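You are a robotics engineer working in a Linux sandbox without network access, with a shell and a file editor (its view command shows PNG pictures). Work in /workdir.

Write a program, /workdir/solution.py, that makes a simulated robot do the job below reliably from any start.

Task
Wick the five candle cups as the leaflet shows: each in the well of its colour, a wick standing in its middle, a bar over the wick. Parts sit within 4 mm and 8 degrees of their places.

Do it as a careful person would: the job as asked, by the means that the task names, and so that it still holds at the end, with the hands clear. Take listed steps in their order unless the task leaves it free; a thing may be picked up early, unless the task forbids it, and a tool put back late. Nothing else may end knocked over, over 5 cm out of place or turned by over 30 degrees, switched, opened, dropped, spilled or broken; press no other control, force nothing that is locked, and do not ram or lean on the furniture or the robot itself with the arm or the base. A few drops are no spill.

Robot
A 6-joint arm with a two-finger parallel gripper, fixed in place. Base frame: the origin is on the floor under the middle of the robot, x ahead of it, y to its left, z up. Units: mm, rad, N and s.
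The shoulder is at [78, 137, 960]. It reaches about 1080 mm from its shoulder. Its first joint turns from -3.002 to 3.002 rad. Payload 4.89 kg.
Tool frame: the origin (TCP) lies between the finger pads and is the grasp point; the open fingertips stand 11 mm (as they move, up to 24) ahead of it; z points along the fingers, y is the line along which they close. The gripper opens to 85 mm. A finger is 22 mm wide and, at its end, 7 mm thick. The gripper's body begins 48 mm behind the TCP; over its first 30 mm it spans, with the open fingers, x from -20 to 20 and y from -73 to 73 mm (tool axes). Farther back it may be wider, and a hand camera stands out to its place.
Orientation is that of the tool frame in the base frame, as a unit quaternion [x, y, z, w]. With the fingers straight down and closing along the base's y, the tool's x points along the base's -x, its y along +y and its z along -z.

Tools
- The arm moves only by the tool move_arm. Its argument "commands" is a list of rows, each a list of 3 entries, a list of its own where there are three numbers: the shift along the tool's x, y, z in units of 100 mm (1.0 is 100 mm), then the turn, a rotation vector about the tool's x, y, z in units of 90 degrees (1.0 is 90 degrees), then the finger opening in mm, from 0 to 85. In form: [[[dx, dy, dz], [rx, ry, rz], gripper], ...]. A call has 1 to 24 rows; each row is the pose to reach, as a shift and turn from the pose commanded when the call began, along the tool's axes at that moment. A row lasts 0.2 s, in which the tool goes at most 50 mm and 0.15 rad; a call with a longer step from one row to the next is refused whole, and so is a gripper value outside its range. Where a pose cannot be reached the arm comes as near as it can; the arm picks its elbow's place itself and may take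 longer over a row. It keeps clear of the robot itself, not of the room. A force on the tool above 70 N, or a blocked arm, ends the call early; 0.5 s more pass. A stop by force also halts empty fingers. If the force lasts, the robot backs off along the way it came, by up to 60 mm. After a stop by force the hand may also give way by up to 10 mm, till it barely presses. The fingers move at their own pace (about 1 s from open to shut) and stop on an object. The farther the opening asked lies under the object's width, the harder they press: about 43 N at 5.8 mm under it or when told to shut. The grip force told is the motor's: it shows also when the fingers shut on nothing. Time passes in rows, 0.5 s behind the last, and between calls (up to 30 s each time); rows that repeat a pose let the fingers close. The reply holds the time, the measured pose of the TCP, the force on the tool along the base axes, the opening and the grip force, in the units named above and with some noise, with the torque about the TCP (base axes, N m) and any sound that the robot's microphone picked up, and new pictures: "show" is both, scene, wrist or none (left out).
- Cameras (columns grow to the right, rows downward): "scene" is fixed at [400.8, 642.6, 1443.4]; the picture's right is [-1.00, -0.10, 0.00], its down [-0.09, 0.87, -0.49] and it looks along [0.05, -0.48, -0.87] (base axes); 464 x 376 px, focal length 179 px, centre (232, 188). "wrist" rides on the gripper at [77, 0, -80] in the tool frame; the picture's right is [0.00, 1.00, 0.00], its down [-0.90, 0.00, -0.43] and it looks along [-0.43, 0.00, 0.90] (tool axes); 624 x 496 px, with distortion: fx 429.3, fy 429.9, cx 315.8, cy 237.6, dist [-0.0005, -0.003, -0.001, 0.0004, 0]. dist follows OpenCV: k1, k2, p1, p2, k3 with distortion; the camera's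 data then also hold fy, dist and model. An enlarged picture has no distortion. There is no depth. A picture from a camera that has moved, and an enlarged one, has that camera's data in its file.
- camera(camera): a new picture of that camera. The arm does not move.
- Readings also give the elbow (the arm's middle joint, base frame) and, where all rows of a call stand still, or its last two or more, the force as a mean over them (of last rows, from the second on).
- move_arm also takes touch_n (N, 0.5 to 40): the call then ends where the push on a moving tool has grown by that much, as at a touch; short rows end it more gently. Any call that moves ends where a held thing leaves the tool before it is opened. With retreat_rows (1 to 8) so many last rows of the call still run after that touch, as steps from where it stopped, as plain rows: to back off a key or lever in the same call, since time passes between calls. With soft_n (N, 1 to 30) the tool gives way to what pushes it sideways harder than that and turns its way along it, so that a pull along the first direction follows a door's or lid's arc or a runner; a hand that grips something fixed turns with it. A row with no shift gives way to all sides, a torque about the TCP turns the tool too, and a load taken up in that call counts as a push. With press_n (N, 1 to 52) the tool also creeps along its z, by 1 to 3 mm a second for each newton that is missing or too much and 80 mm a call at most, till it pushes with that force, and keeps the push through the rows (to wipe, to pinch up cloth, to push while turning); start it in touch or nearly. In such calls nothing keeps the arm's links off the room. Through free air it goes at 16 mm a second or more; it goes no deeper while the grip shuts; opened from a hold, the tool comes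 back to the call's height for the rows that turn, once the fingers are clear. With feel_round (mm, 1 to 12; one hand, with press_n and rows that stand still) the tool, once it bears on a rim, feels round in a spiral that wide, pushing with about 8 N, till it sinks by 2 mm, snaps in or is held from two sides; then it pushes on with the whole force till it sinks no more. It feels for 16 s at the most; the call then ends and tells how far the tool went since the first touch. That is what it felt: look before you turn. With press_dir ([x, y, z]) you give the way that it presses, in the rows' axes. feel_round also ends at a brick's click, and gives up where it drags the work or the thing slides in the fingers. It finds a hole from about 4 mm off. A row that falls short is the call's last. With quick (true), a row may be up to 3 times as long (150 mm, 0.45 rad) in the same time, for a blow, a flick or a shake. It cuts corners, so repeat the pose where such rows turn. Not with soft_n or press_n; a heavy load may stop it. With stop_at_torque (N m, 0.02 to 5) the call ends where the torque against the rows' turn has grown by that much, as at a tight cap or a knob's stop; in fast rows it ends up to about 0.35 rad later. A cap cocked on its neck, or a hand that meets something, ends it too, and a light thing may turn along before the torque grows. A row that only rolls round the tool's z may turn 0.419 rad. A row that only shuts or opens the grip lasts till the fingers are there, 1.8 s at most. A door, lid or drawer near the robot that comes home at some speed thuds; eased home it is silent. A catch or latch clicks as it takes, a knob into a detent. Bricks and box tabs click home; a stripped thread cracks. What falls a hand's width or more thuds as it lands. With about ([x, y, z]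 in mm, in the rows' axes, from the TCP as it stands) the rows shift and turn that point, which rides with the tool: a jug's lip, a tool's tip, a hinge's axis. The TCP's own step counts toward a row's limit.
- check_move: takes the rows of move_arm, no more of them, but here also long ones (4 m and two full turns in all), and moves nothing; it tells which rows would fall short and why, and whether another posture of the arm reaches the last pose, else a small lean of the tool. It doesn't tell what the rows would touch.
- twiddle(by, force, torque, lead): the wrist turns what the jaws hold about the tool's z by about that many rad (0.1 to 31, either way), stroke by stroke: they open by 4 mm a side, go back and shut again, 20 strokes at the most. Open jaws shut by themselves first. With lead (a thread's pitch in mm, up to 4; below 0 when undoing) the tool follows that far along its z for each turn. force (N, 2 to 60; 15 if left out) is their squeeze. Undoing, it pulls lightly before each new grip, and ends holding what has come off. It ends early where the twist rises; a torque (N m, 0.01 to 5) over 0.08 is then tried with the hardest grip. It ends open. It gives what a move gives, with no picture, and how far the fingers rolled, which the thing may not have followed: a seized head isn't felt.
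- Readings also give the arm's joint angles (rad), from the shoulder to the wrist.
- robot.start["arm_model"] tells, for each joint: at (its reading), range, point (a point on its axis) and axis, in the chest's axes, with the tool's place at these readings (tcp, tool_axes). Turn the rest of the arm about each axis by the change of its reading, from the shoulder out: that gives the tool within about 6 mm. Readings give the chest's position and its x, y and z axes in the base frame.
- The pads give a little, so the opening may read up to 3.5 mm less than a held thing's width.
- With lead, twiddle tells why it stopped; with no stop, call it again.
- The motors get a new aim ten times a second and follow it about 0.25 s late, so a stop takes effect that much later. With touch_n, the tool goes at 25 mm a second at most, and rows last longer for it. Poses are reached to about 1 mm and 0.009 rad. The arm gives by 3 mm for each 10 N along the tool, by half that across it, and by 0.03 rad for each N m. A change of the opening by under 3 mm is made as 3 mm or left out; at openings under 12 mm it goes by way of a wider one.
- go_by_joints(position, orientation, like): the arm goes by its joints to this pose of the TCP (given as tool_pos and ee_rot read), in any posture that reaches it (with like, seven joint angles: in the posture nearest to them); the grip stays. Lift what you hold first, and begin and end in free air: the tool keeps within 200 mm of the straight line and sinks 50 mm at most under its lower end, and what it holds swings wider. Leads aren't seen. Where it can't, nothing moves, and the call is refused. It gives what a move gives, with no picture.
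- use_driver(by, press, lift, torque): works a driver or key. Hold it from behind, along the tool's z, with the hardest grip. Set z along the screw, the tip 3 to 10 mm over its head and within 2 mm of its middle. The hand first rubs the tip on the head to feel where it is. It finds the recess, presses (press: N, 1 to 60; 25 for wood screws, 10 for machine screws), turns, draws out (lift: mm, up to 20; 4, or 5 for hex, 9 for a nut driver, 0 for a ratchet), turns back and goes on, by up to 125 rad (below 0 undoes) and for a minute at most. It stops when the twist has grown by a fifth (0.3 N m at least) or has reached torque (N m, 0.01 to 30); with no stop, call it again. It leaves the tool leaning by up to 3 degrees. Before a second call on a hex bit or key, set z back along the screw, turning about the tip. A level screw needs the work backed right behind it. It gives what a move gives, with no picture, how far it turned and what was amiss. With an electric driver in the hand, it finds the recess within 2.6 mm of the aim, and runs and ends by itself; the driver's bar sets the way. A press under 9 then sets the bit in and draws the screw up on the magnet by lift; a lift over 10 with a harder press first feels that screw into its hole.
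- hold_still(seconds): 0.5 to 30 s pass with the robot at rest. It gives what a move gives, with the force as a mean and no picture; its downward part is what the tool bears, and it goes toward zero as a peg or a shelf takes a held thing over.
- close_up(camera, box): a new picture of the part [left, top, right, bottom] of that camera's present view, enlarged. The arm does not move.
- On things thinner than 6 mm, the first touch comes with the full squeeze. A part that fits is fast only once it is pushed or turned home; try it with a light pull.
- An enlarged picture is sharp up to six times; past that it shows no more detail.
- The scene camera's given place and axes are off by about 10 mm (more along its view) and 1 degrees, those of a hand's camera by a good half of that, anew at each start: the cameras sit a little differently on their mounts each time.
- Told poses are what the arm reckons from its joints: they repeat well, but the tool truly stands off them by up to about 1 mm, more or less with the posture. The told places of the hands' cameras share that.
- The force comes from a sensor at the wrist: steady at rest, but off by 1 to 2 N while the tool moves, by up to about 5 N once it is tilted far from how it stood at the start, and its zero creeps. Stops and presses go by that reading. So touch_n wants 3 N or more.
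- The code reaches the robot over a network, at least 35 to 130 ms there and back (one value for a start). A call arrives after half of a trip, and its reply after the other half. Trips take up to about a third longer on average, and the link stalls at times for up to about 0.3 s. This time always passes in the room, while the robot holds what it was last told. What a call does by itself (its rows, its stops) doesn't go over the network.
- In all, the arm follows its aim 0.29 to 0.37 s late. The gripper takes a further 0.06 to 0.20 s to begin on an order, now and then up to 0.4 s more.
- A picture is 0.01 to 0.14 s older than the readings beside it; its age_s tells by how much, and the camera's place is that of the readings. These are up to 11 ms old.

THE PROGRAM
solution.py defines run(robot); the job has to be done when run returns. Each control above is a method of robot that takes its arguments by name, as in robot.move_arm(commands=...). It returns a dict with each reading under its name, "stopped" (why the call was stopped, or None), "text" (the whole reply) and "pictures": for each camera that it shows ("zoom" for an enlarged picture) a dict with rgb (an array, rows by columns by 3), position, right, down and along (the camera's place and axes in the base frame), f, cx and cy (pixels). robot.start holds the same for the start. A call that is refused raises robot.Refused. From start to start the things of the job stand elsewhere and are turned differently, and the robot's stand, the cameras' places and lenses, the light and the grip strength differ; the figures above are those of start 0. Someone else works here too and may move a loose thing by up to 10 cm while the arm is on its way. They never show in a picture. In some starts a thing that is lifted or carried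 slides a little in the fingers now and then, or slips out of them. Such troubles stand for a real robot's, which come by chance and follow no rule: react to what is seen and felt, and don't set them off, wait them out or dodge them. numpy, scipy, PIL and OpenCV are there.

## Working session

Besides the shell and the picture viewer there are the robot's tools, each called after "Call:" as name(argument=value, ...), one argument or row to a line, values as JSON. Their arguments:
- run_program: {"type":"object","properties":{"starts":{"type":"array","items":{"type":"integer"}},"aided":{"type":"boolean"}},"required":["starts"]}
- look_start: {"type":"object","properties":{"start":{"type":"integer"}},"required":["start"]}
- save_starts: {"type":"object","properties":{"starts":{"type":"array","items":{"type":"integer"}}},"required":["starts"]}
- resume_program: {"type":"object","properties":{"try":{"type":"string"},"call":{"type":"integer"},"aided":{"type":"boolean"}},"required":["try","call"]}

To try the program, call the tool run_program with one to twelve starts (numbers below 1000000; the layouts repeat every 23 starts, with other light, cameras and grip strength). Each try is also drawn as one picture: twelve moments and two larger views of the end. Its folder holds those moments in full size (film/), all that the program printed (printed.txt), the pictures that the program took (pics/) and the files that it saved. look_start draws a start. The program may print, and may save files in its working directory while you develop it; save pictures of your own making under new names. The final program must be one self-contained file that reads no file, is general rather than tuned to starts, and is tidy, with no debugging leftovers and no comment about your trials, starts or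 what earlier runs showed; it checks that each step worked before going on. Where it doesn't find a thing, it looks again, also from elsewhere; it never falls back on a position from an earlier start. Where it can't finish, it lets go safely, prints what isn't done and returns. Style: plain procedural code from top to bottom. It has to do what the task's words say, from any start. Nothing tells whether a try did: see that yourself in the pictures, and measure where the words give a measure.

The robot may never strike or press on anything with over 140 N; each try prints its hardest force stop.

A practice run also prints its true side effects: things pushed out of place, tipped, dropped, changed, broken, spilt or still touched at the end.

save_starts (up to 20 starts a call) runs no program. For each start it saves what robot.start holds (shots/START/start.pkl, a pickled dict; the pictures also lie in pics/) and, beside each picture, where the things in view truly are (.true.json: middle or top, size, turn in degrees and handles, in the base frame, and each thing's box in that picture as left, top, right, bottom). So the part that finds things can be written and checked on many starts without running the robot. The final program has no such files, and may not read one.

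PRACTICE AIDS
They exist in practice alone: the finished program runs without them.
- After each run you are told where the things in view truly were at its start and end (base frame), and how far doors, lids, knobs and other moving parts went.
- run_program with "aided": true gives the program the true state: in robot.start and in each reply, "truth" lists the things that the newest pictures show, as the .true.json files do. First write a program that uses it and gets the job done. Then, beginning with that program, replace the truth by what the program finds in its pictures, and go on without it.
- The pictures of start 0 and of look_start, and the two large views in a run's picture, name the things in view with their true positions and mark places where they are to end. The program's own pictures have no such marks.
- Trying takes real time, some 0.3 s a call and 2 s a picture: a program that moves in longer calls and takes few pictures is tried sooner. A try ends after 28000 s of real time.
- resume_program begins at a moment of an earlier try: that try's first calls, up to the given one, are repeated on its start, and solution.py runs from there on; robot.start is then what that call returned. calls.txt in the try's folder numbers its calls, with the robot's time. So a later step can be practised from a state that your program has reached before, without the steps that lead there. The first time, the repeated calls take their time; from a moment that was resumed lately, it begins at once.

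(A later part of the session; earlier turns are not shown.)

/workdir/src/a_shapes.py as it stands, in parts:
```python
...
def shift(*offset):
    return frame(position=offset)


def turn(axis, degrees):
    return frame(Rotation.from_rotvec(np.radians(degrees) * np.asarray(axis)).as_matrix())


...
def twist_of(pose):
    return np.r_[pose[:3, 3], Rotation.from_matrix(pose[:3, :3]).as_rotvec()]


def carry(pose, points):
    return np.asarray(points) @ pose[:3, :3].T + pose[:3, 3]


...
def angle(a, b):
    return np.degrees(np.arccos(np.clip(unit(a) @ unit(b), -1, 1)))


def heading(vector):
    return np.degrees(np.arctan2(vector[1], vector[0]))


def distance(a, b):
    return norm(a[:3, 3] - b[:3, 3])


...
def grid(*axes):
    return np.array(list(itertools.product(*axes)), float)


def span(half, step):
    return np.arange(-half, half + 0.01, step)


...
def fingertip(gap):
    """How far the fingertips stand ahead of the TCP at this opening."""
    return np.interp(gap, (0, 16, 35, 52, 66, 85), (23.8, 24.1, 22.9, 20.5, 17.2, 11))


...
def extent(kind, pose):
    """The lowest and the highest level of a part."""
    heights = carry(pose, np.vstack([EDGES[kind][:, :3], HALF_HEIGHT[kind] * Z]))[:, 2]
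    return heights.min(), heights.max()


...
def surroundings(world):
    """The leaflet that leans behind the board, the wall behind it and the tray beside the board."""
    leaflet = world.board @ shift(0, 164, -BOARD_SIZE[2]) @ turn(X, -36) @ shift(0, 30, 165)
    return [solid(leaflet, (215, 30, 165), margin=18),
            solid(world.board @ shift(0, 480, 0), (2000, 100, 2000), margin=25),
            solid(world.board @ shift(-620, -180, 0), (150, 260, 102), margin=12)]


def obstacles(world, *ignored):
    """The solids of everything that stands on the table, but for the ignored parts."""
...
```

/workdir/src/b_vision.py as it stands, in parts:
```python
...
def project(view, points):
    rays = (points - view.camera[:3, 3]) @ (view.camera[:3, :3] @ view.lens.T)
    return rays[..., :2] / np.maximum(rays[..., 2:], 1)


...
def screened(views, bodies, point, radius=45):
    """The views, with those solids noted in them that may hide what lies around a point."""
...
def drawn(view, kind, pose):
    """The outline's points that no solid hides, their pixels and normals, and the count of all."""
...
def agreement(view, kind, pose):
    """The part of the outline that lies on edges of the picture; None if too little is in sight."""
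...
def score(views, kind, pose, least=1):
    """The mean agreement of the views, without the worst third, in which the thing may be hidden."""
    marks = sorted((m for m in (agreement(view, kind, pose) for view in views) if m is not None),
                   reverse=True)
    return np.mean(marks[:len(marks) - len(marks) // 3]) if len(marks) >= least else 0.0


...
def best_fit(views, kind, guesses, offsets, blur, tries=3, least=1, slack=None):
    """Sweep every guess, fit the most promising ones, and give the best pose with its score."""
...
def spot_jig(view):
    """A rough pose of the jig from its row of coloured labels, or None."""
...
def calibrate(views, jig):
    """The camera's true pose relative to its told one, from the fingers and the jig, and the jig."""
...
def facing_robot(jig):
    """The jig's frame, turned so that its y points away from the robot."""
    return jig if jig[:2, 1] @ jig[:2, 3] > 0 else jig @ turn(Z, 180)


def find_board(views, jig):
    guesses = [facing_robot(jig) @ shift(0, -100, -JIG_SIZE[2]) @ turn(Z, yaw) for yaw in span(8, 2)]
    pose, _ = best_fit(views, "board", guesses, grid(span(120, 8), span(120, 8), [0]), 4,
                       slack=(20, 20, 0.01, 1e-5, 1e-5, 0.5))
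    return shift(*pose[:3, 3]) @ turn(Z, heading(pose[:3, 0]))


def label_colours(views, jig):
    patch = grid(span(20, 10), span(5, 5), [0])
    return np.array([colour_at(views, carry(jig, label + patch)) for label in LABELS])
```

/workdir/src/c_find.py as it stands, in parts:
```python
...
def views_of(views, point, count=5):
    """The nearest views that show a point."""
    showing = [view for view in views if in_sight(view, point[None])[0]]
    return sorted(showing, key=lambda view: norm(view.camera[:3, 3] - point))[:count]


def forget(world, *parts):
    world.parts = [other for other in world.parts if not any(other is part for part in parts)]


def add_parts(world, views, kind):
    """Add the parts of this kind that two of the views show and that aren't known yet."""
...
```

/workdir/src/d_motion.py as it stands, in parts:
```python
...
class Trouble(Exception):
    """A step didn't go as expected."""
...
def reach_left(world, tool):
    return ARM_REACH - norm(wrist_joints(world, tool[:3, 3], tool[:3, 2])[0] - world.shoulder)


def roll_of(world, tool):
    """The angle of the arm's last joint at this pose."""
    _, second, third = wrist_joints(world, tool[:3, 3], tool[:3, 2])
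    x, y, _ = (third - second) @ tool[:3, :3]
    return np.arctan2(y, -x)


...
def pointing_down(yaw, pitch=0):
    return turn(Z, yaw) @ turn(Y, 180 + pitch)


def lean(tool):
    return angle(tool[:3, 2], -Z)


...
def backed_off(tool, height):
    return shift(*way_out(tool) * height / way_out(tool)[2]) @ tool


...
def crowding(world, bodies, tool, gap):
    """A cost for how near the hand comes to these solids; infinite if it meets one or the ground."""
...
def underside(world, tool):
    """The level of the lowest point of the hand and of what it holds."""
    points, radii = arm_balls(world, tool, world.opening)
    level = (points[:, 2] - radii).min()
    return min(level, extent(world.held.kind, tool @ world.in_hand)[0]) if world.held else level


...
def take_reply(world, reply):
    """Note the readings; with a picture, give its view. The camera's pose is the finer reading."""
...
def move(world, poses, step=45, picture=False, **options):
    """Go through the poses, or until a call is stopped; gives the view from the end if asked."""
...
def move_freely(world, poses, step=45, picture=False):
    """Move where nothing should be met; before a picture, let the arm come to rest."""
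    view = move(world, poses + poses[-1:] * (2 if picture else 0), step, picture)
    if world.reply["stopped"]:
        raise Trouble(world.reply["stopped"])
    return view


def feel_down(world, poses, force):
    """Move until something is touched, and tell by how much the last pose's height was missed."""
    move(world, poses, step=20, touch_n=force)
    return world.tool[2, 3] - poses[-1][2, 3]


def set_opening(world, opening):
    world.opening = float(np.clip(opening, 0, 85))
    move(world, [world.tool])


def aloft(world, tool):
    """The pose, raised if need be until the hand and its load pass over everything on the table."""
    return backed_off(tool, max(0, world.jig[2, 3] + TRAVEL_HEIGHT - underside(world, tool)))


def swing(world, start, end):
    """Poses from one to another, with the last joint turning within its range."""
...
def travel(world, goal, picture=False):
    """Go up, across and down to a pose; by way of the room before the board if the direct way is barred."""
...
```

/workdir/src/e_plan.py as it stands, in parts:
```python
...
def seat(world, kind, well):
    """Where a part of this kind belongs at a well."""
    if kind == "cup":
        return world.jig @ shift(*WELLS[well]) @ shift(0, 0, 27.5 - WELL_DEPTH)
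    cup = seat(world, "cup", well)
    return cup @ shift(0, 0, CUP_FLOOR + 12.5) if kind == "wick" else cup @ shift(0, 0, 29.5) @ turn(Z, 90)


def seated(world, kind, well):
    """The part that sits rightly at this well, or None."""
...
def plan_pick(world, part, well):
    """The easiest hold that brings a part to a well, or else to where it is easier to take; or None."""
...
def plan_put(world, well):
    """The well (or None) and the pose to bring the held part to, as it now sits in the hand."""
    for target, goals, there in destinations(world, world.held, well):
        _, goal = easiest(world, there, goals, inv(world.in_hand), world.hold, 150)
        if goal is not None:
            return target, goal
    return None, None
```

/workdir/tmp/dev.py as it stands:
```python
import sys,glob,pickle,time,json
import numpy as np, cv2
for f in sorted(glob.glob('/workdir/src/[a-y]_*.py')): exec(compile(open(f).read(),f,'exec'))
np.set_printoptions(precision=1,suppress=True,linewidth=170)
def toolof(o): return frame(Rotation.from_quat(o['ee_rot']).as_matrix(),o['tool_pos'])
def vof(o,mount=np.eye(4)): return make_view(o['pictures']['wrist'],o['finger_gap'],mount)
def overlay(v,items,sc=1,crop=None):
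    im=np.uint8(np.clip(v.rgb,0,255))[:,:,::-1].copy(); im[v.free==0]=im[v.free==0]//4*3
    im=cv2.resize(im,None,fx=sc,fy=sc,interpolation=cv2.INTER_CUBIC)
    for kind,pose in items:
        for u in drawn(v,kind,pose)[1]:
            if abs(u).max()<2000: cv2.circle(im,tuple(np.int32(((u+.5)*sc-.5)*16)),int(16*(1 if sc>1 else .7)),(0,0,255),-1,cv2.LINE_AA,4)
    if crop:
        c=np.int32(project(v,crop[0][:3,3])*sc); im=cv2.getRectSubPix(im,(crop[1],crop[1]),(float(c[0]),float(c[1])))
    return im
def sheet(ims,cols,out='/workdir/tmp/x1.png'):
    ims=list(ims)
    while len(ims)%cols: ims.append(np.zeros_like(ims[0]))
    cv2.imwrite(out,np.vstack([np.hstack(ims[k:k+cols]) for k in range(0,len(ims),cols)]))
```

```bash
cd /workdir
cat > src/f_look.py <<'E'

# ---------------------------------------------------------------- looking around

# Places on the board to look at (x, y), each with the hand's yaw and pitch.
SURVEY = [(-290, -20, 150, 0), (-280, -60, 100, 20), (-130, -150, 125, 10), (-30, -100, 75, 20),
          (180, -190, 110, 10), (260, -150, 60, 10), (300, 40, 40, 0), (330, 80, 85, 0), (300, -10, 125, 0)]
WIDER_SURVEY = [(420, 100, 60, 0), (450, -40, 100, 0), (430, -150, 40, 0), (300, -280, 70, 10), (150, -280, 30, 10),
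                (0, -280, 100, 10), (-150, -260, 60, 10), (-320, -220, 130, 10), (-400, -60, 120, 0),
                (-360, 100, 100, 0), (-280, 90, 135, 0), (-100, 20, 60, 0), (120, 0, 110, 0), (260, 120, 70, 0)]
JIG_VIEWS = [(-70, 100, 130, 0), (70, 100, 125, 0), (70, 100, 50, 0), (-70, 100, 55, 0)]


def hide_held(world, view):
    """Mark the pixels that the held part covers."""
    if world.held and world.held.kind != "wick":
        pixels = project(view, carry(view.tool @ world.in_hand, EDGES[world.held.kind][:, :3]))
        cover = cv2.fillConvexPoly(np.zeros_like(view.free), cv2.convexHull(np.int32(pixels)), 1)
        view.free = view.free & (1 - cv2.dilate(cover, np.ones((7, 7), np.uint8)))


def look(world, places, away=350, height=10):
    """Views of places on the board; the hand leans out where it couldn't reach otherwise."""
    views = []
    if not world.held:
        world.opening = 85
    for x, y, yaw, pitch in places:
        target = shift(*carry(world.board, (x, y, height)))
        for leaning in range(pitch, -45, -10):
            tool = target @ pointing_down(yaw, leaning) @ shift(*-(CAMERA_PLACE + away * CAMERA_AXES[:, 2]))
            if (reach_left(world, tool) > 20 and abs(roll_of(world, tool)) < ROLL_LIMIT
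                    and crowding(world, surroundings(world), tool, 85) < np.inf):
                views.append(travel(world, aloft(world, tool), picture=True))
                hide_held(world, views[-1])
                break
    return views


def refit(world, views, kind, pose, *ignored, reach=4, least=1):
    """A part's pose in these views, close to the one expected, and its score."""
    views = screened(views, obstacles(world, *ignored), pose[:3, 3])
    guesses = [pose @ turn(X, roll) for roll in ((0, 10, -10) if kind == "bar" else (0,))]
    offsets = grid(span(reach, 1), span(reach, 1), [0] if len(views) == 1 else [-2, 0, 2])
    return best_fit(views, kind, guesses, offsets, 1.5, least=least, slack=(3, 3, 3, 0.1, 0.1, 0.1))


def update_jig(world, views):
    """Follow the jig if it has been moved."""
    views = screened(views_of(views, world.jig[:3, 3]), obstacles(world)[1:], world.jig[:3, 3], 200)
    if len(views) < 2 or score(views, "jig", world.jig, least=2) > 0.4:
        return
    guesses = [world.jig @ turn(Z, yaw) for yaw in span(20, 2)]
    pose, mark = best_fit(views, "jig", guesses, grid(span(110, 5), span(110, 5), [0]), 3, least=2,
                          slack=(20, 20, 0.01, 1e-5, 1e-5, 0.5))
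    if mark > 0.45:
        world.jig = pose


def take_stock(world, views):
    """Bring the list of parts up to date with these views."""
    update_jig(world, views)
    for kind in KINDS:
        for part in [part for part in world.parts if part.kind == kind]:
            near = views_of(views, part.pose[:3, 3])
            hidden = screened(near, obstacles(world, part), part.pose[:3, 3])
            if sum(agreement(view, kind, part.pose) is not None for view in hidden) >= 2:
                pose, mark = refit(world, near, kind, part.pose, part, least=2)
                log('stock', kind, part.pose[:3, 3], '->', pose[:3, 3], 'tilt %.1f mark %.2f' % (angle(pose[:3, 2], Z), mark), quiet=mark > 0.6 and distance(pose, part.pose) < 1.5) #D
                part.pose, part.mark = pose, mark
                if mark < ACCEPT[kind]:
                    forget(world, part)
        if sum(part.kind == kind for part in world.parts + [world.held] if part) < len(WELLS):
            add_parts(world, views, kind)
    dbg_stock(world, views) #D


def look_around(world, point):
    """Take stock of what lies around a point, from three sides."""
    x, y, _ = carry(inv(world.board), point)
    outward = heading(point - world.shoulder)
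    take_stock(world, look(world, [(x, y, outward + yaw, pitch) for yaw, pitch in ((-40, 0), (0, 10), (40, 0))]))


def find_workplace(world):
    """Find the jig and the board, and how the camera sits on the hand; gives the views taken."""
    world.opening = 85
    for x, y in ((170, 480), (400, 420), (-60, 480), (170, 600), (170, 330)):
        tool = shift(*world.shoulder + (x, y, 150)) @ pointing_down(90, 5)
        first = move_freely(world, swing(world, world.tool, tool), picture=True)
        jig = spot_jig(first)
        if jig is None:
            continue
        world.jig, world.board = jig, facing_robot(jig) @ shift(0, -100, -JIG_SIZE[2])
        views = [first] + look(world, [(0, 60, 30, 0), (0, 60, 150, 0)])
        world.mount, world.jig = calibrate(views, jig)
        if score(views, "jig", world.jig) < 0.5:
            world.mount = np.eye(4)
            continue
        world.board = find_board(views, world.jig)
        views += look(world, SURVEY)
        world.mount, world.jig = calibrate(views, world.jig)
        world.board = find_board(views, world.jig)
        world.colours = label_colours(views, world.jig)
        log('jig', world.jig[:3, 3], heading(world.jig[:3, 0]), 'board', world.board[:3, 3], heading(world.board[:3, 0]), 'mount', world.mount[:3, 3]) #D
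        return views
    return None
E
cat > src/g_job.py <<'E'

# ---------------------------------------------------------------- taking and setting down

def pick(world, part, well):
    """Take a part, with a hold that suits its way to the well."""
    for _ in range(3):
        plan = plan_pick(world, part, well)
        if plan is None:
            raise Trouble(f"no way to hold a {part.kind}")
        log('pick', part.kind, part.pose[:3, 3], 'tilt %d -> well' % angle(part.pose[:3, 2], Z), plan.well, 'cost %d grip %d/%d lean %d' % (plan.cost, plan.hold.width, plan.hold.opening, lean(plan.tool))) #D
        world.opening = plan.hold.opening
        rise = extent(part.kind, part.pose)[1] + 16 - underside(world, plan.tool)
        view = travel(world, backed_off(plan.tool, rise), picture=True)
        pose, mark = refit(world, [view], part.kind, part.pose, part)
        dbg(world, 'pick', view, part.kind, pose, mark, part.pose) #D
        if mark < ACCEPT[part.kind]:
            raise Trouble(f"a {part.kind} isn't where it was")
        change = twist_of(inv(part.pose) @ pose)
        tool, part.pose = pose @ inv(part.pose) @ plan.tool, pose
        if norm(change[:3]) < 2.5 and norm(change[3:]) < 0.08:
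            break
    missed = feel_down(world, [backed_off(tool, rise - 6), tool], 4)
    if missed > 2.5:
        raise Trouble(f"the fingers met something on their way to a {part.kind}")
    if world.reply["stopped"]:
        move(world, [shift(0, 0, 1) @ world.tool])
    set_opening(world, plan.hold.width - 7)
    log('  grip missed %.1f gap %.1f force %.0f' % (missed, world.gap, world.reply["grasp_force"]), world.reply["stopped"]) #D
    if not -4.5 < world.gap - plan.hold.width < 3:
        set_opening(world, plan.hold.opening)
        raise Trouble(f"the fingers didn't close on a {part.kind}")
    forget(world, part)
    world.held, world.hold, world.in_hand = part, plan.hold, inv(plan.hold.pose)
    return plan.well


def measure_hold(world, view):
    """Find the held part between the fingers; tell whether it sits about as it was thought to."""
    kind, expected = world.held.kind, view.tool @ world.in_hand
    pivot = view.tool @ shift(0, 0, fingertip(world.gap) - 7)
    for pitches, reach in (((0,), 4), (span(48, 6), 14)):
        guesses = [pivot @ turn(Y, pitch) @ inv(pivot) @ expected for pitch in pitches]
        offsets = grid(span(reach, 1), [0], span(reach, 1)) @ view.tool[:3, :3].T
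        pose, mark = best_fit([view], kind, guesses, offsets, 2, slack=(2, 2, 2, 0.05, 0.05, 0.05))
        if mark > 0.6:
            break
    dbg(world, 'hold', view, kind, pose, mark, expected) #D
    if mark < 0.4:
        let_go(world)
        raise Trouble(f"the {kind} isn't in the hand")
    world.in_hand = inv(view.tool) @ pose
    change = twist_of(inv(expected) @ pose)
    return norm(change[:3]) < 3.5 and norm(change[3:]) < 0.09


def measure_entry(world, view, well):
    """Where the held part's axis has to go in at a well, and where it has to end: two level shifts from its seat."""
    kind = world.held.kind
    hide_held(world, view)
    place = seat(world, kind, well)
    if kind == "cup":
        views = screened([view], obstacles(world)[1:], place[:3, 3], 200)
        jig, mark = best_fit(views, "jig", [world.jig], grid(span(4, 1), span(4, 1), [0]), 1.5,
                             slack=(3, 3, 0.03, 1e-4, 1e-4, 0.02))
        entry = end = carry(jig, WELLS[well])
        dbg(world, 'jig', views[0], 'jig', jig, mark, world.jig) #D
    else:
        cup = seated(world, "cup", well)
        pose, mark = refit(world, [view], "cup", cup.pose, cup)
        dbg(world, 'target', view, 'cup', pose, mark, cup.pose) #D
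        entry = end = carry(pose, 27.5 * Z)
    if kind == "bar":
        wick = seated(world, "wick", well)
        pose, wick_mark = refit(world, [view], "wick", wick.pose, wick, reach=3)
        dbg(world, 'target', view, 'wick', pose, wick_mark, wick.pose) #D
        entry, mark = carry(pose, 40 * Z), min(mark, wick_mark)
    if mark < 0.35:
        raise Trouble(f"the place for the {kind} isn't as it was")
    return [shift(*(point - place[:3, 3])[:2], 0) for point in (entry, end)]


def let_go(world):
    if world.held:
        world.held = None
        set_opening(world, world.hold.opening)


def put(world, well):
    """Set the held part into its seat at a well, or else onto the board."""
    part, kind = world.held, world.held.kind
    for attempt in range(6):
        target, goal = plan_put(world, well)
        if goal is None:
            raise Trouble(f"no way to set down the {kind}")
        # The part's middle stands this much over its seat where it begins to go in, and for the look before.
        entry_height, look_height = {"cup": (WELL_DEPTH, 60), "wick": (52, 68), "bar": (CUP_FLOOR + 25, 48)}[kind]
        hover = shift(0, 0, 25 if target is None else look_height) @ goal
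        if kind == "bar" and target is not None:
            toward_camera = (goal @ inv(world.in_hand))[:3, 0] @ goal[:3, 1]
            hover = hover @ shift(0, -np.copysign(15, toward_camera), 0)
        view = travel(world, hover @ inv(world.in_hand), picture=True)
        if not measure_hold(world, view):
            continue
        hand = inv(world.in_hand)
        if target is None:
            feel_down(world, [shift(0, 0, -6) @ goal @ hand], 3)
            break
        entry, end = measure_entry(world, view, target)
        move_freely(world, [shift(0, 0, look_height - 6) @ entry @ goal @ hand,
                            shift(0, 0, entry_height + 12) @ entry @ goal @ hand], step=25)
        path = [shift(0, 0, entry_height - 8) @ entry @ goal @ hand, shift(0, 0, -3) @ end @ goal @ hand]
        missed = feel_down(world, path, 8 if kind == "cup" else 3) - 3
        log('  put missed %.1f' % missed, 'off', (world.tool[:3, 3] - path[-1][:3, 3])[:2], 'force', world.reply['force'], short(world.reply["stopped"])) #D
        if missed < 2.5:
            break
        move(world, [shift(0, 0, look_height - missed) @ world.tool], step=20)
    else:
        raise Trouble(f"the {kind} doesn't go into its place")
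    part.pose = world.tool @ world.in_hand
    let_go(world)
    world.parts.append(part)
    rise = extent(kind, part.pose)[1] + (45 if kind == "bar" else 25) - underside(world, world.tool)
    view = move_freely(world, [backed_off(world.tool, 8), backed_off(world.tool, rise)], step=30, picture=True)
    pose, mark = refit(world, [view], kind, part.pose, part)
    dbg(world, 'left', view, kind, pose, mark, part.pose) #D
    if mark > ACCEPT[kind]:
        part.pose = pose
    if mark < ACCEPT[kind] or target is None or not seated(world, kind, target):
        look_around(world, part.pose[:3, 3])


# ---------------------------------------------------------------- the job

def open_wells(world, kind):
    """The wells that are ready for a part of this kind and don't have it yet."""
    before = KINDS[:KINDS.index(kind)]
    return [well for well in range(len(WELLS))
            if not seated(world, kind, well) and all(seated(world, other, well) for other in before)]


def next_part(world, kind):
    """A loose part of this kind and its well: upright and high-lying ones first, far wells first."""
    wells = sorted(open_wells(world, kind), key=lambda well: carry(inv(world.board) @ world.jig, WELLS[well])[0])
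    done = [seated(world, kind, well) for well in range(len(WELLS))]
    loose = [part for part in world.parts if part.kind == kind and part.failures < 6
             and not any(part is other for other in done) and (kind != "cup" or part.colour in wells)]
    if not loose or not wells:
        return None, None
    if kind == "cup":
        part = min(loose, key=lambda part: (part.failures, wells.index(part.colour)))
        return part, part.colour
    return min(loose, key=lambda part: (part.failures, distance(part.pose, world.jig) - 10 * part.pose[2, 3])), wells[0]


def recover(world, place):
    """After a trouble: back off, and look at what lies around the place."""
    if world.held and (world.gap < world.hold.width - 4.5 or "left" in (world.reply["stopped"] or "")):
        let_go(world)
    move(world, [aloft(world, world.tool)], step=25)
    look_around(world, place)


def do_step(world, kind):
    """Bring one part of this kind a step nearer to its seat; False if there is none to be had."""
    part, well = (world.held, world.well) if world.held else next_part(world, kind)
    if part is None:
        return False
    try:
        if not world.held:
            world.well = pick(world, part, well)
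        put(world, world.well)
    except Trouble as trouble:
        print(f"Looking again: {trouble}")
        log('TROUBLE', world.tool[:3, 3], world.reply['text'][:150].split('\nt:')[0]) #D
        part.failures += 1
        if part.failures > 2:
            world.well = None
        recover(world, world.tool[:3, 3] if world.held or world.reply["stopped"] else part.pose[:3, 3])
    return True


def undone(world):
    return [(kind, well) for kind in KINDS for well in range(len(WELLS)) if not seated(world, kind, well)]


def do_job(world):
    for _ in range(3):
        for kind in KINDS:
            searches = 0
            for _ in range(25):
                if not world.held and not open_wells(world, kind):
                    break
                if not do_step(world, kind):
                    if searches == 3:
                        break
                    take_stock(world, look(world, WIDER_SURVEY if searches == 1 else SURVEY + JIG_VIEWS))
                    searches += 1
            if open_wells(world, kind) or kind != "cup":
                take_stock(world, look(world, JIG_VIEWS, away=290, height=70))
        if not undone(world):
            return


def run(robot):
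    start = robot.start
    world = Record(robot=robot, offset=np.zeros(3), mount=np.eye(4), opening=85, parts=[], held=None, jig=None,
                   shoulder=np.add(start["chest position"], start["arm_model"]["point"][0]))
    take_reply(world, start)
    dbg_begin(world) #D
    try:
        views = find_workplace(world)
        if views is None:
            print("Not done: the jig wasn't found.")
            return
        take_stock(world, views)
        do_job(world)
    except (Trouble, robot.Refused) as trouble:
        print(f"Stopped: {trouble}")
    for kind, well in undone(world):
        print(f"Not done: the {kind} at well {well + 1}.")
    dbg_end(world) #D
E
cat > src/z_debug.py <<'E'

import pickle, time
np.set_printoptions(precision=1, suppress=True, linewidth=200)
DBG = Record(world=None, n=0, file=None, calls=0)
NAMES = {'cup': 'candle cup', 'wick': 'tabbed wick', 'bar': 'centring bar', 'jig': 'pouring jig'}
def short(s): return None if s is None else s[:40]
def log(*a, quiet=False):
    if DBG.world is None: return
    print('%4d %5.0fs' % (DBG.calls, DBG.world.reply['t']), *a, file=DBG.file, flush=True)
def dbg_begin(world):
    DBG.world = world; DBG.file = open('log.txt', 'w'); robot = world.robot
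    class Counting:
        def __getattr__(self, name):
            f = getattr(robot, name)
            if name in ('start', 'Refused'): return f
            def g(*a, **k):
                DBG.calls += 1
                r = f(*a, **k)
                if r.get('stopped') and 'as much as was asked' not in r['stopped']: log('STOP', r['stopped'], r['tool_pos'], r['finger_gap'])
                return r
            return g
    world.robot = Counting()
def truth_err(world, kind, pose):
    T = [t for t in world.reply.get('truth') or [] if t['name'] == NAMES[kind]]
    if not T: return ''
    t = min(T, key=lambda t: norm(pose[:3, 3] - t['centre']))
    return 'vs truth %s tilt %.0f/%s' % (pose[:3, 3] - t['centre'], angle(pose[:3, 2], Z), t.get('tilt'))
def picture_of(view, items):
    im = np.uint8(np.clip(view.rgb, 0, 255))[:, :, ::-1].copy(); im[view.free == 0] = im[view.free == 0] // 4 * 3
    for kind, pose, colour in items:
        for u in drawn(view, kind, pose)[1]:
            if abs(u).max() < 2000: cv2.circle(im, tuple(np.int32(u * 16)), 12, colour, -1, cv2.LINE_AA, 4)
    return im
def keep(view):
    d = dict(vars(view)); d['rgb'] = np.uint8(np.clip(view.rgb + .5, 0, 255)); d['spread'] = {}; d.pop('ridge', None); d.pop('tensor'); return d
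def dbg(world, name, view, kind, pose, mark, before):
    ch = twist_of(inv(before) @ pose)
    log('   ', name, kind, 'mark %.2f' % mark, 'd', pose[:3, 3] - before[:3, 3], 'rot', np.degrees(ch[3:]), truth_err(world, kind, pose))
    cv2.imwrite('d%04d_%s_%s.jpg' % (DBG.calls, name, kind), picture_of(view, [(kind, pose, (0, 0, 255))]))
def dbg_stock(world, views):
    log('parts:', ' '.join('%s%s(%d,%d,%d t%d %.2f)' % (p.kind[0], '' if p.colour is None else p.colour, *p.pose[:3, 3], angle(p.pose[:3, 2], Z), p.mark) for p in world.parts))
    ims = [picture_of(v, [(p.kind, p.pose, (0, 0, 255)) for p in world.parts]) for v in views]
    while len(ims) % 3: ims.append(0 * ims[0])
    cv2.imwrite('d%04d_stock.jpg' % DBG.calls, np.vstack([np.hstack(ims[k:k + 3]) for k in range(0, len(ims), 3)]))
    dbg_state(world)
def dbg_state(world):
    pickle.dump({k: v for k, v in vars(world).items() if k not in ('robot', 'reply')}, open('s%04d.pkl' % DBG.calls, 'wb'))
def dbg_end(world):
    log('END undone', undone(world), 'cpu %.0f' % time.process_time()); print('end t=%.0f' % world.reply['t'], 'undone', undone(world))
E
cat > tmp/build.py <<'E'
import glob,sys
final=len(sys.argv)>1
out=''
for f in sorted(glob.glob('/workdir/src/*.py')):
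    if final and 'z_debug' in f: continue
    s=open(f).read()
    if final: s=''.join(l for l in s.splitlines(True) if not l.rstrip().endswith('#D'))
    out+=('\n' if out else '')+s
open('/workdir/solution.py','w').write(out)
compile(out,'solution.py','exec'); print(len(out.splitlines()),'lines')
E
sed -i 's/\[a-y\]_/[a-z]_/' tmp/dev.py; python tmp/build.py; python -m pyflakes solution.py 2>&1 | head
```

```text
1478 lines
python3.13: No module named pyflakes
```

Call:
run_program(
  starts=[2],
  aided=true,
)

```text
start 2: the program ran to its end; ended at 3243 s after 1363 calls; force stops 0; side effects: none; picture: runs/008_start2/film.png
truly, at the start (base frame, mm): pouring jig middle [208.0, 723.0, 762.0], turned 0.0 degrees; candle cup middle [-128.0, 659.0, 776.0], turned 52.0 degrees; tabbed wick middle [421.0, 442.0, 780.0], turned -171.0 degrees; centring bar middle [458.0, 610.0, 763.0], turned 0.0 degrees; candle cup middle [249.0, 527.0, 776.0], turned 41.0 degrees; tabbed wick middle [438.0, 499.0, 789.0], turned 64.0 degrees; centring bar middle [558.0, 611.0, 763.0], turned 0.0 degrees; candle cup middle [39.0, 614.0, 776.0], turned -146.0 degrees; tabbed wick middle [509.0, 497.0, 789.0], turned 0.0 degrees; centring bar middle [458.0, 660.0, 763.0], turned 0.0 degrees; candle cup middle [18.0, 503.0, 776.0], turned -31.0 degrees; tabbed wick middle [419.0, 552.0, 789.0], turned 0.0 degrees; centring bar middle [540.0, 742.0, 755.0], turned -21.0 degrees; candle cup middle [-164.0, 554.0, 776.0], turned -72.0 degrees; tabbed wick middle [479.0, 552.0, 789.0], turned 0.0 degrees; centring bar middle [469.0, 761.0, 752.0], turned -112.0 degrees
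truly, at the end (base frame, mm): pouring jig middle [208.0, 723.0, 762.0], turned 0.0 degrees; candle cup middle [65.0, 728.0, 790.0], turned 44.0 degrees; tabbed wick middle [328.0, 599.0, 789.0], turned -115.0 degrees; centring bar middle [458.0, 610.0, 763.0], turned 0.0 degrees; candle cup middle [136.0, 730.0, 790.0], turned 87.0 degrees; tabbed wick middle [178.0, 539.0, 789.0], turned 72.0 degrees; centring bar middle [558.0, 611.0, 763.0], turned 0.0 degrees; candle cup middle [208.0, 730.0, 790.0], turned -123.0 degrees; tabbed wick middle [89.0, 567.0, 789.0], turned -19.0 degrees; centring bar middle [458.0, 660.0, 763.0], turned 0.0 degrees; candle cup middle [280.0, 730.0, 790.0], turned -5.0 degrees; tabbed wick middle [268.0, 539.0, 789.0], turned 42.0 degrees; centring bar middle [540.0, 742.0, 755.0], turned -21.0 degrees; candle cup middle [-32.0, 537.0, 776.0], turned -58.0 degrees; tabbed wick middle [208.0, 598.0, 789.0], turned 19.0 degrees; centring bar middle [469.0, 762.0, 752.0], turned -111.0 degrees
Looking again: the place for the cup isn't as it was
Looking again: the place for the cup isn't as it was
Looking again: the place for the cup isn't as it was
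Looking again: the place for the cup isn't as it was
Looking again: the place for the cup isn't as it was
Looking again: the place for the cup isn't as it was
Looking again: the wick doesn't go into its place
Looking again: the wick doesn't go into its place
Looking again: the wick doesn't go into its place
Looking again: the wick doesn't go into its place
Looking again: the wick doesn't go into its place
Looking again: the wick doesn't go into its place
Looking again: the wick doesn't go into its place
Looking again: the wick doesn't go into its place
Looking again: the wick doesn't go into its place
Looking again: the wick doesn't go into its place
Looking again: the wick doesn't go into its place
Looking again: the wick doesn't go into its place
Looking again: the wick doesn't go into its place
Looking again: the wick doesn't go into its place
Looking again: the wick doesn't go into its place
Looking again: the wick doesn't go into its place
Looking again: the wick doesn't go into its place
Looking again: the wick doesn't go into its place
Looking again: the wick doesn't go into its place
Looking again: the wick doesn't go into its place
Looking again: the wick doesn't go into its place
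Looking again: the wick doesn't go into its place
Looking again: the wick doesn't go into its place
Looking again: the wick doesn't go into its place
Looking again: the wick doesn't go into its place
Looking again: the wick doesn't go into its place
Looking again: the wick doesn't go into its place
Looking again: the wick doesn't go into its place
Looking again: the wick doesn't go into its place
Looking again: the wick doesn't go into its place
Not done: the cup at well 5.
Not done: the wick at well 1.
Not done: the wick at well 2.
Not done: the wick at well 3.
Not done: the wick at well 4.
Not done: the wick at well 5.
Not done: the bar at well 1.
Not done: the bar at well 2.
Not done: the bar at well 3.
Not done: the bar at well 4.
Not done: the bar at well 5.
end t=3243 undone [('cup', 4), ('wick', 0), ('wick', 1), ('wick', 2), ('wick', 3), ('wick', 4), ('bar', 0), ('bar', 1), ('bar', 2), ('bar', 3), ('bar', 4)]
```

```bash
cd /workdir; head -100 runs/008_start2/log.txt | cut -c1-220
```

```text
  12    39s jig [207.9 723.  774.2] 0.32891057095125786 board [208.1 624.6 749.2] 0.3038904785078165 mount [-3.8  3.9  7.4]
  12    39s parts: c1(249,527,776 t0 0.83) c4(-164,553,776 t0 0.78) c3(18,502,776 t0 0.77) c2(39,614,775 t0 0.72) c0(-127,659,776 t0 0.64) w(509,497,789 t0 0.83) w(438,499,789 t0 0.82) w(421,442,780 t0 0.82) w(478,552,78
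  12    39s pick cup [-127.6  659.1  776.2] tilt 0 -> well 0 cost 0 grip 52/70 lean 0
  13    66s     pick cup mark 0.71 d [-0.   0.3 -0.3] rot [ 0.3 -0.4  0. ] vs truth [ 0.3  0.5 -0.2] tilt 0/0
  15    71s   grip missed -0.1 gap 51.4 force 35 None
  16    74s     hold cup mark 0.67 d [-0.1  0.4 -1.6] rot [0.3 0.5 0. ] vs truth [ 0.3  1.1 -1.9] tilt 1/0
  16    74s     jig jig mark 0.94 d [0.2 0.4 0. ] rot [-0.  0.  0.] vs truth [ 0.1  0.4 12.2] tilt 0/0
  18    78s   put missed 1.1 off [-0.1  0.2] force [-0.5, 0.1, 0.9] stopped in row 3: the force on the tool 
  20    81s     left cup mark 0.71 d [ 0.4 -1.   0.8] rot [ 0.1  0.1 -0. ] vs truth [ 0.2  0.8 -0.4] tilt 0/0
  20    81s pick cup [249.1 527.2 776.1] tilt 0 -> well 1 cost 0 grip 52/70 lean 0
  21    84s     pick cup mark 0.84 d [-0.1  0.1  0.1] rot [ 0.   0.2 -0. ] vs truth [-0.1  0.3  0.3] tilt 0/0
  23    88s   grip missed 0.2 gap 50.4 force 28 None
  24    92s     hold cup mark 0.69 d [-0.1  0.2 -1.4] rot [-0.1  0.9 -0. ] vs truth [ 0.3  0.6 -1.3] tilt 1/1
  24    92s     jig jig mark 0.95 d [0.2 0.3 0. ] rot [-0.  0.  0.] vs truth [ 0.1  0.3 12.2] tilt 0/0
  26    96s   put missed 1.5 off [0.1 0.5] force [-0.3, 0.2, 1.5] stopped in row 2: the force on the tool 
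  28    99s     left cup mark 0.73 d [ 0.3 -0.8  1. ] rot [ 0.3 -0.  -0. ] vs truth [0.5 0.7 0.2] tilt 0/0
  28    99s pick cup [ 39.6 614.  775.9] tilt 0 -> well 2 cost 0 grip 52/70 lean 0
  29   102s     pick cup mark 0.75 d [0.1 0.4 0.2] rot [0.2 0.  0. ] vs truth [0.6 0.4 0.1] tilt 0/0
  31   107s   grip missed 0.7 gap 50.4 force 28 None
  32   110s     hold cup mark 0.69 d [ 0.  -0.2 -2.1] rot [ 0.5  0.7 -0. ] vs truth [-0.   1.  -1.4] tilt 1/1
  32   110s     jig jig mark 0.93 d [0.1 0.3 0. ] rot [-0.  0.  0.] vs truth [ 0.   0.3 12.2] tilt 0/0
  34   114s   put missed 1.3 off [-0.3 -0.1] force [-0.3, -0.2, 1.2] stopped in row 3: the force on the tool 
  36   117s     left cup mark 0.73 d [ 0.6 -0.8  1. ] rot [-0.2 -0.3 -0. ] vs truth [ 0.4  0.2 -0.1] tilt 0/0
  36   117s pick cup [ 18.2 502.9 776.5] tilt 0 -> well 3 cost 0 grip 52/70 lean 0
  37   120s     pick cup mark 0.82 d [ 0.3  0.2 -0.4] rot [ 0.2 -0.1  0. ] vs truth [0.4 0.1 0.1] tilt 0/0
  39   124s   grip missed -0.1 gap 50.4 force 26 None
  40   129s     hold cup mark 0.63 d [-0.2  0.2 -1.5] rot [0.1 1.  0. ] vs truth [ 0.5  0.9 -1.9] tilt 1/0
  40   129s     jig jig mark 0.93 d [0.1 0.1 0. ] rot [-0.  0.  0.] vs truth [ 0.   0.1 12.2] tilt 0/0
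  42   132s   put missed 1.1 off [-0.1 -0.5] force [-0.4, 0.5, 1.0] stopped in row 2: the force on the tool 
  44   136s     left cup mark 0.70 d [ 0.  -0.1  1.6] rot [-0.2 -0.8  0. ] vs truth [0.  0.8 0.3] tilt 0/0
  44   136s pick cup [-164.   553.9  776.1] tilt 0 -> well 4 cost 0 grip 52/70 lean 0
  45   140s     pick cup mark 0.79 d [ 0.1  0.3 -0.5] rot [ 0.3 -0.3 -0. ] vs truth [ 0.1  0.2 -0.4] tilt 0/0
  47   145s   grip missed 0.4 gap 50.8 force 29 None
  48   150s     hold cup mark 0.72 d [ 0.  -0.  -0.9] rot [-0.1 -0.  -0. ] vs truth [ 1.   0.4 -1.5] tilt 0/0
  48   150s     jig jig mark 0.00 d [0.3 0.2 0. ] rot [-0.  -0.  -0.1] vs truth [ 0.2  0.3 12.2] tilt 0/0
  48   150s TROUBLE [352.1 732.4 870.4] t: 149.6
tool_pos: [351.8, 731.8, 870.4]
ee_rot: [-0.428, 0.904, 0.001, -0.003]
force: [-0.1, -0.7, 0.0]
mean force: [-0.08, -0.15, -0.59]
moment: [0.
  52   158s stock cup [208.4 730.2 789.9] -> [208.1 730.7 790.2] tilt 0.8 mark 0.68
  52   158s stock cup [280.  730.8 790.3] -> [280.1 730.7 791. ] tilt 0.8 mark 0.74
  52   158s stock wick [478.7 552.5 789. ] -> [478.9 552.5 789.1] tilt 0.2 mark 0.72
  52   158s stock wick [418.8 552.  789.5] -> [418.6 552.4 789.6] tilt 0.3 mark 0.73
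  52   158s stock bar [458.5 611.  762.3] -> [458.8 610.1 761.8] tilt 4.6 mark 0.74
  52   158s stock bar [458.2 660.6 762.3] -> [458.3 661.  762.1] tilt 3.5 mark 0.74
  52   158s stock bar [558.6 611.7 761.9] -> [559.6 610.7 761.1] tilt 3.3 mark 0.73
  52   158s stock bar [539.7 742.5 753.9] -> [539.6 742.4 754.3] tilt 0.8 mark 0.67
  52   158s parts: w(509,497,789 t0 0.83) w(438,499,789 t0 0.82) w(421,442,780 t0 0.82) w(478,552,789 t0 0.72) w(418,552,789 t0 0.73) b(458,610,761 t4 0.74) b(458,661,762 t3 0.74) b(559,610,761 t3 0.73) b(539,742,754 t0 
  53   162s     hold cup mark 0.74 d [ 0.  -0.1  0.3] rot [-0.1 -0.2  0. ] vs truth [ 0.9  1.1 -1.5] tilt 0/0
  53   162s     jig jig mark 0.00 d [0.2 0.5 0. ] rot [-0. -0. -0.] vs truth [ 0.1  0.5 12.2] tilt 0/0
  53   162s TROUBLE [351.9 732.2 872.1] t: 161.8
tool_pos: [351.7, 731.3, 872.1]
ee_rot: [-0.429, 0.903, 0.0, -0.001]
force: [-0.5, -0.7, 0.5]
mean force: [-0.3, -0.26, -0.29]
moment: [0.09,
  57   170s stock cup [208.1 730.7 790.2] -> [208.  730.4 789.8] tilt 0.7 mark 0.67
  57   170s stock cup [280.1 730.7 791. ] -> [280.1 730.5 791.6] tilt 0.8 mark 0.75
  57   170s stock wick [478.9 552.5 789.1] -> [478.8 552.3 789.6] tilt 0.1 mark 0.69
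  57   170s stock wick [418.6 552.4 789.6] -> [418.5 552.3 790. ] tilt 0.3 mark 0.75
  57   170s stock bar [458.8 610.1 761.8] -> [458.5 610.  762.2] tilt 4.2 mark 0.74
  57   170s stock bar [458.3 661.  762.1] -> [458.1 660.8 762.3] tilt 3.4 mark 0.76
  57   170s stock bar [559.6 610.7 761.1] -> [559.3 610.6 761.4] tilt 2.6 mark 0.73
  57   170s stock bar [539.6 742.4 754.3] -> [539.3 742.1 754.6] tilt 0.4 mark 0.69
  57   170s parts: w(509,497,789 t0 0.83) w(438,499,789 t0 0.82) w(421,442,780 t0 0.82) w(478,552,789 t0 0.69) w(418,552,789 t0 0.75) b(458,610,762 t4 0.74) b(458,660,762 t3 0.76) b(559,610,761 t2 0.73) b(539,742,754 t0 
  58   174s     hold cup mark 0.72 d [-0.  -0.   0.2] rot [ 0. -0. -0.] vs truth [ 0.1  0.5 -0.4] tilt 0/1
  58   174s     jig jig mark 0.00 d [0.2 0.3 0. ] rot [ 0. -0. -0.] vs truth [ 0.1  0.3 12.2] tilt 0/0
  58   174s TROUBLE [352.2 731.7 871.9] t: 174.0
tool_pos: [351.9, 730.9, 871.7]
ee_rot: [-0.427, 0.904, -0.002, -0.003]
force: [0.3, -0.4, 0.0]
mean force: [-0.09, -0.16, -0.42]
moment: [0.
  62   182s stock cup [208.  730.4 789.8] -> [207.9 730.5 789.5] tilt 0.5 mark 0.67
  62   182s stock cup [280.1 730.5 791.6] -> [280.1 730.6 790.8] tilt 0.8 mark 0.74
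  62   182s stock wick [478.8 552.3 789.6] -> [479.9 551.8 789. ] tilt 1.2 mark 0.68
  62   182s stock wick [418.5 552.3 790. ] -> [419.  552.  788.8] tilt 0.2 mark 0.77
  62   182s stock bar [458.5 610.  762.2] -> [458.7 610.1 762. ] tilt 4.7 mark 0.72
  62   182s stock bar [458.1 660.8 762.3] -> [458.4 660.5 762. ] tilt 1.7 mark 0.70
  62   182s stock bar [559.3 610.6 761.4] -> [560.1 610.6 760.6] tilt 3.2 mark 0.72
  62   182s stock bar [539.3 742.1 754.6] -> [539.3 742.2 754.7] tilt 0.4 mark 0.66
  62   182s parts: w(509,497,789 t0 0.83) w(438,499,789 t0 0.82) w(421,442,780 t0 0.82) w(479,551,789 t1 0.68) w(419,552,788 t0 0.77) b(458,610,761 t4 0.72) b(458,660,762 t1 0.70) b(560,610,760 t3 0.72) b(539,742,754 t0 
  63   187s     hold cup mark 0.72 d [-0.2  0.  -0.7] rot [0.2 0.3 0. ] vs truth [-0.4  0.6 -1.2] tilt 1/1
  66   192s     left cup mark 0.81 d [ 0.2 -0.5  1.2] rot [ 0.  -0.4 -0. ] vs truth [ 0.1  0.6 -0. ] tilt 0/0
  69   201s stock cup [ 64.2 729.8 789.6] -> [ 64.5 729.8 788.9] tilt 0.8 mark 0.69
  69   201s stock cup [-30.9 537.6 776. ] -> [-31.2 537.5 775.8] tilt 0.2 mark 0.73
  69   201s parts: w(509,497,789 t0 0.83) w(438,499,789 t0 0.82) w(421,442,780 t0 0.82) w(479,551,789 t1 0.68) w(419,552,788 t0 0.77) b(458,610,761 t4 0.72) b(458,660,762 t1 0.70) b(560,610,760 t3 0.72) b(539,742,754 t0 
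  69   201s pick cup [-31.2 537.5 775.8] tilt 0 -> well 4 cost 0 grip 52/70 lean 0
  70   206s     pick cup mark 0.79 d [0.3 0.3 0.1] rot [-0.2 -0.3 -0. ] vs truth [ 0.2  0.8 -0. ] tilt 0/0
  72   210s   grip missed 0.3 gap 51.4 force 35 None
  73   214s     hold cup mark 0.71 d [0.1 0.1 0. ] rot [-0.  -0.1  0. ] vs truth [ 0.4  0.8 -0.5] tilt 0/0
  73   214s     jig jig mark 0.00 d [0.2 0.4 0. ] rot [ 0.  -0.  -0.1] vs truth [ 0.1  0.4 12.2] tilt 0/0
  73   214s TROUBLE [352.3 730.6 872.4] t: 214.5
tool_pos: [352.0, 729.7, 872.4]
ee_rot: [-0.424, 0.906, 0.001, 0.001]
force: [-0.3, -0.8, 0.0]
mean force: [-0.19, -0.47, -0.5]
moment: [0.1,
```

```bash
cd /workdir; grep -n -m1 'pick wick' runs/008_start2/log.txt; grep -A22 -m1 'pick wick' runs/008_start2/log.txt | cut -c1-200; tail -1 runs/008_start2/log.txt; ls -la --time-style=full-iso runs/008_start2/{solution.py,log.txt,d0013*,d0020*} ; ls runs/008_start2 | grep wick | head -8; ls -la --time-style=full-iso solution.py
```

```text
218: 158   449s pick wick [418.9 552.2 789.3] tilt 0 -> well 0 cost 0 grip 3/21 lean 0
 158   449s pick wick [418.9 552.2 789.3] tilt 0 -> well 0 cost 0 grip 3/21 lean 0
 159   452s     pick wick mark 0.84 d [ 0.2  0.9 -1.2] rot [-0.1  0.2 -0. ] vs truth [ 0.1  1.1 -1. ] tilt 0/0
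 161   456s   grip missed -0.1 gap 3.1 force 32 None
 162   460s     hold wick mark 0.85 d [-0.1  0.1 -0.1] rot [ 0. -0.  0.] vs truth [ 0.7  1.9 -1. ] tilt 0/0
 162   460s     target cup mark 0.71 d [ 0.4 -0.1  0.5] rot [ 0.1 -0.7  0. ] vs truth [0.4 0.8 0. ] tilt 1/0
 164   465s   put missed 6.4 off [0.4 0.2] force [0.0, -0.6, -0.4] stopped in row 5: the force on the tool 
 166   469s     hold wick mark 0.87 d [-0.   0.1  0.3] rot [ 0.  -0.1  0. ] vs truth [-0.3  0.8 -1.2] tilt 0/0
 166   469s     target cup mark 0.70 d [ 0.3 -0.9  0.4] rot [ 0.2 -0.8  0. ] vs truth [ 0.4 -0.  -0. ] tilt 1/0
 168   473s   put missed 6.5 off [0.1 0.1] force [-1.2, -0.5, -0.2] stopped in row 5: the force on the tool 
 170   477s     hold wick mark 0.86 d [0.  0.  0.2] rot [-0.  -0.1  0. ] vs truth [ 0.   1.2 -1. ] tilt 0/0
 170   477s     target cup mark 0.67 d [ 0.5 -0.7  0.8] rot [ 0.2 -1.1 -0. ] vs truth [0.6 0.2 0.3] tilt 1/0
 172   482s   put missed 6.4 off [-0.2 -0. ] force [-0.5, 0.5, -0.3] stopped in row 4: the force on the tool 
 174   486s     hold wick mark 0.87 d [-0.1  0.1 -0. ] rot [-0.  -0.3  0. ] vs truth [ 0.5  1.7 -1.4] tilt 0/0
 174   486s     target cup mark 0.68 d [ 0.4 -0.8  0.2] rot [ 0.  -0.7  0. ] vs truth [ 0.4  1.1 -0.3] tilt 1/0
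 176   490s   put missed 4.6 off [0.2 0.1] force [-0.7, 0.1, 1.3] stopped in row 5: the force on the tool 
 178   494s     hold wick mark 0.88 d [ 0.3 -0.6  1. ] rot [ 0.1 -0.1 -0. ] vs truth [0.1 0.7 0.4] tilt 0/0
 178   494s     target cup mark 0.70 d [ 0.5 -0.8  0.8] rot [ 0. -1. -0.] vs truth [0.6 1.1 0.3] tilt 1/0
 180   499s   put missed 5.8 off [0.4 0.6] force [-0.6, 0.0, 1.4] stopped in row 4: the force on the tool 
 182   502s     hold wick mark 0.85 d [ 0.1 -0.3  0. ] rot [-0.1  0.3  0. ] vs truth [0.4 0.3 0.3] tilt 0/1
 182   502s     target cup mark 0.69 d [ 0.5 -0.7  0.8] rot [ 0.1 -0.8  0. ] vs truth [0.6 1.2 0.3] tilt 1/0
 184   507s   put missed 5.5 off [0.5 0.1] force [0.1, 0.4, 1.9] stopped in row 4: the force on the tool 
 185   509s TROUBLE [ 65.1 729.4 918.7] t: 508.8
tool_pos: [64.7, 728.5, 918.9]
1363  3243s END undone [('cup', 4), ('wick', 0), ('wick', 1), ('wick', 2), ('wick', 3), ('wick', 4), ('bar', 0), ('bar', 1), ('bar', 2), ('bar', 3), ('bar', 4)] cpu 125
-rw-r--r-- 1 agent agent  54709 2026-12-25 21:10:16.962983874 +0000 runs/008_start2/d0013_pick_cup.jpg
-rw-r--r-- 1 agent agent  65534 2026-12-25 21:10:48.621804831 +0000 runs/008_start2/d0020_left_cup.jpg
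-rw-r--r-- 1 agent agent 166174 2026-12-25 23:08:20.375133034 +0000 runs/008_start2/log.txt
-rw-r--r-- 1 agent agent  70232 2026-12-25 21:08:11.690999665 +0000 runs/008_start2/solution.py
d0159_pick_wick.jpg
d0162_hold_wick.jpg
d0166_hold_wick.jpg
d0170_hold_wick.jpg
d0174_hold_wick.jpg
d0178_hold_wick.jpg
d0182_hold_wick.jpg
d0190_hold_wick.jpg
-rw-r--r-- 1 agent agent 70232 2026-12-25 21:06:01.907509131 +0000 solution.py
```

```bash
cd /workdir; cat > tmp/mk.py <<'E'
import cv2,sys,glob,numpy as np
fs=[f for p in sys.argv[2:] for f in sorted(glob.glob(p))]; cols=int(sys.argv[1])
ims=[cv2.putText(cv2.resize(cv2.imread(f),(624,496)),f.split('/')[-1][:-4],(5,15),0,.5,(0,255,255),1) for f in fs]
while len(ims)%cols: ims.append(0*ims[0])
cv2.imwrite('/workdir/tmp/x1.png',np.vstack([np.hstack(ims[k:k+cols]) for k in range(0,len(ims),cols)]))
E
cd runs/008_start2; python ../../tmp/mk.py 3 d0013* d0016_hold* d0048_jig* d0159_pick* d0162_hold* d0162_target*
```

```text
(no output)
```

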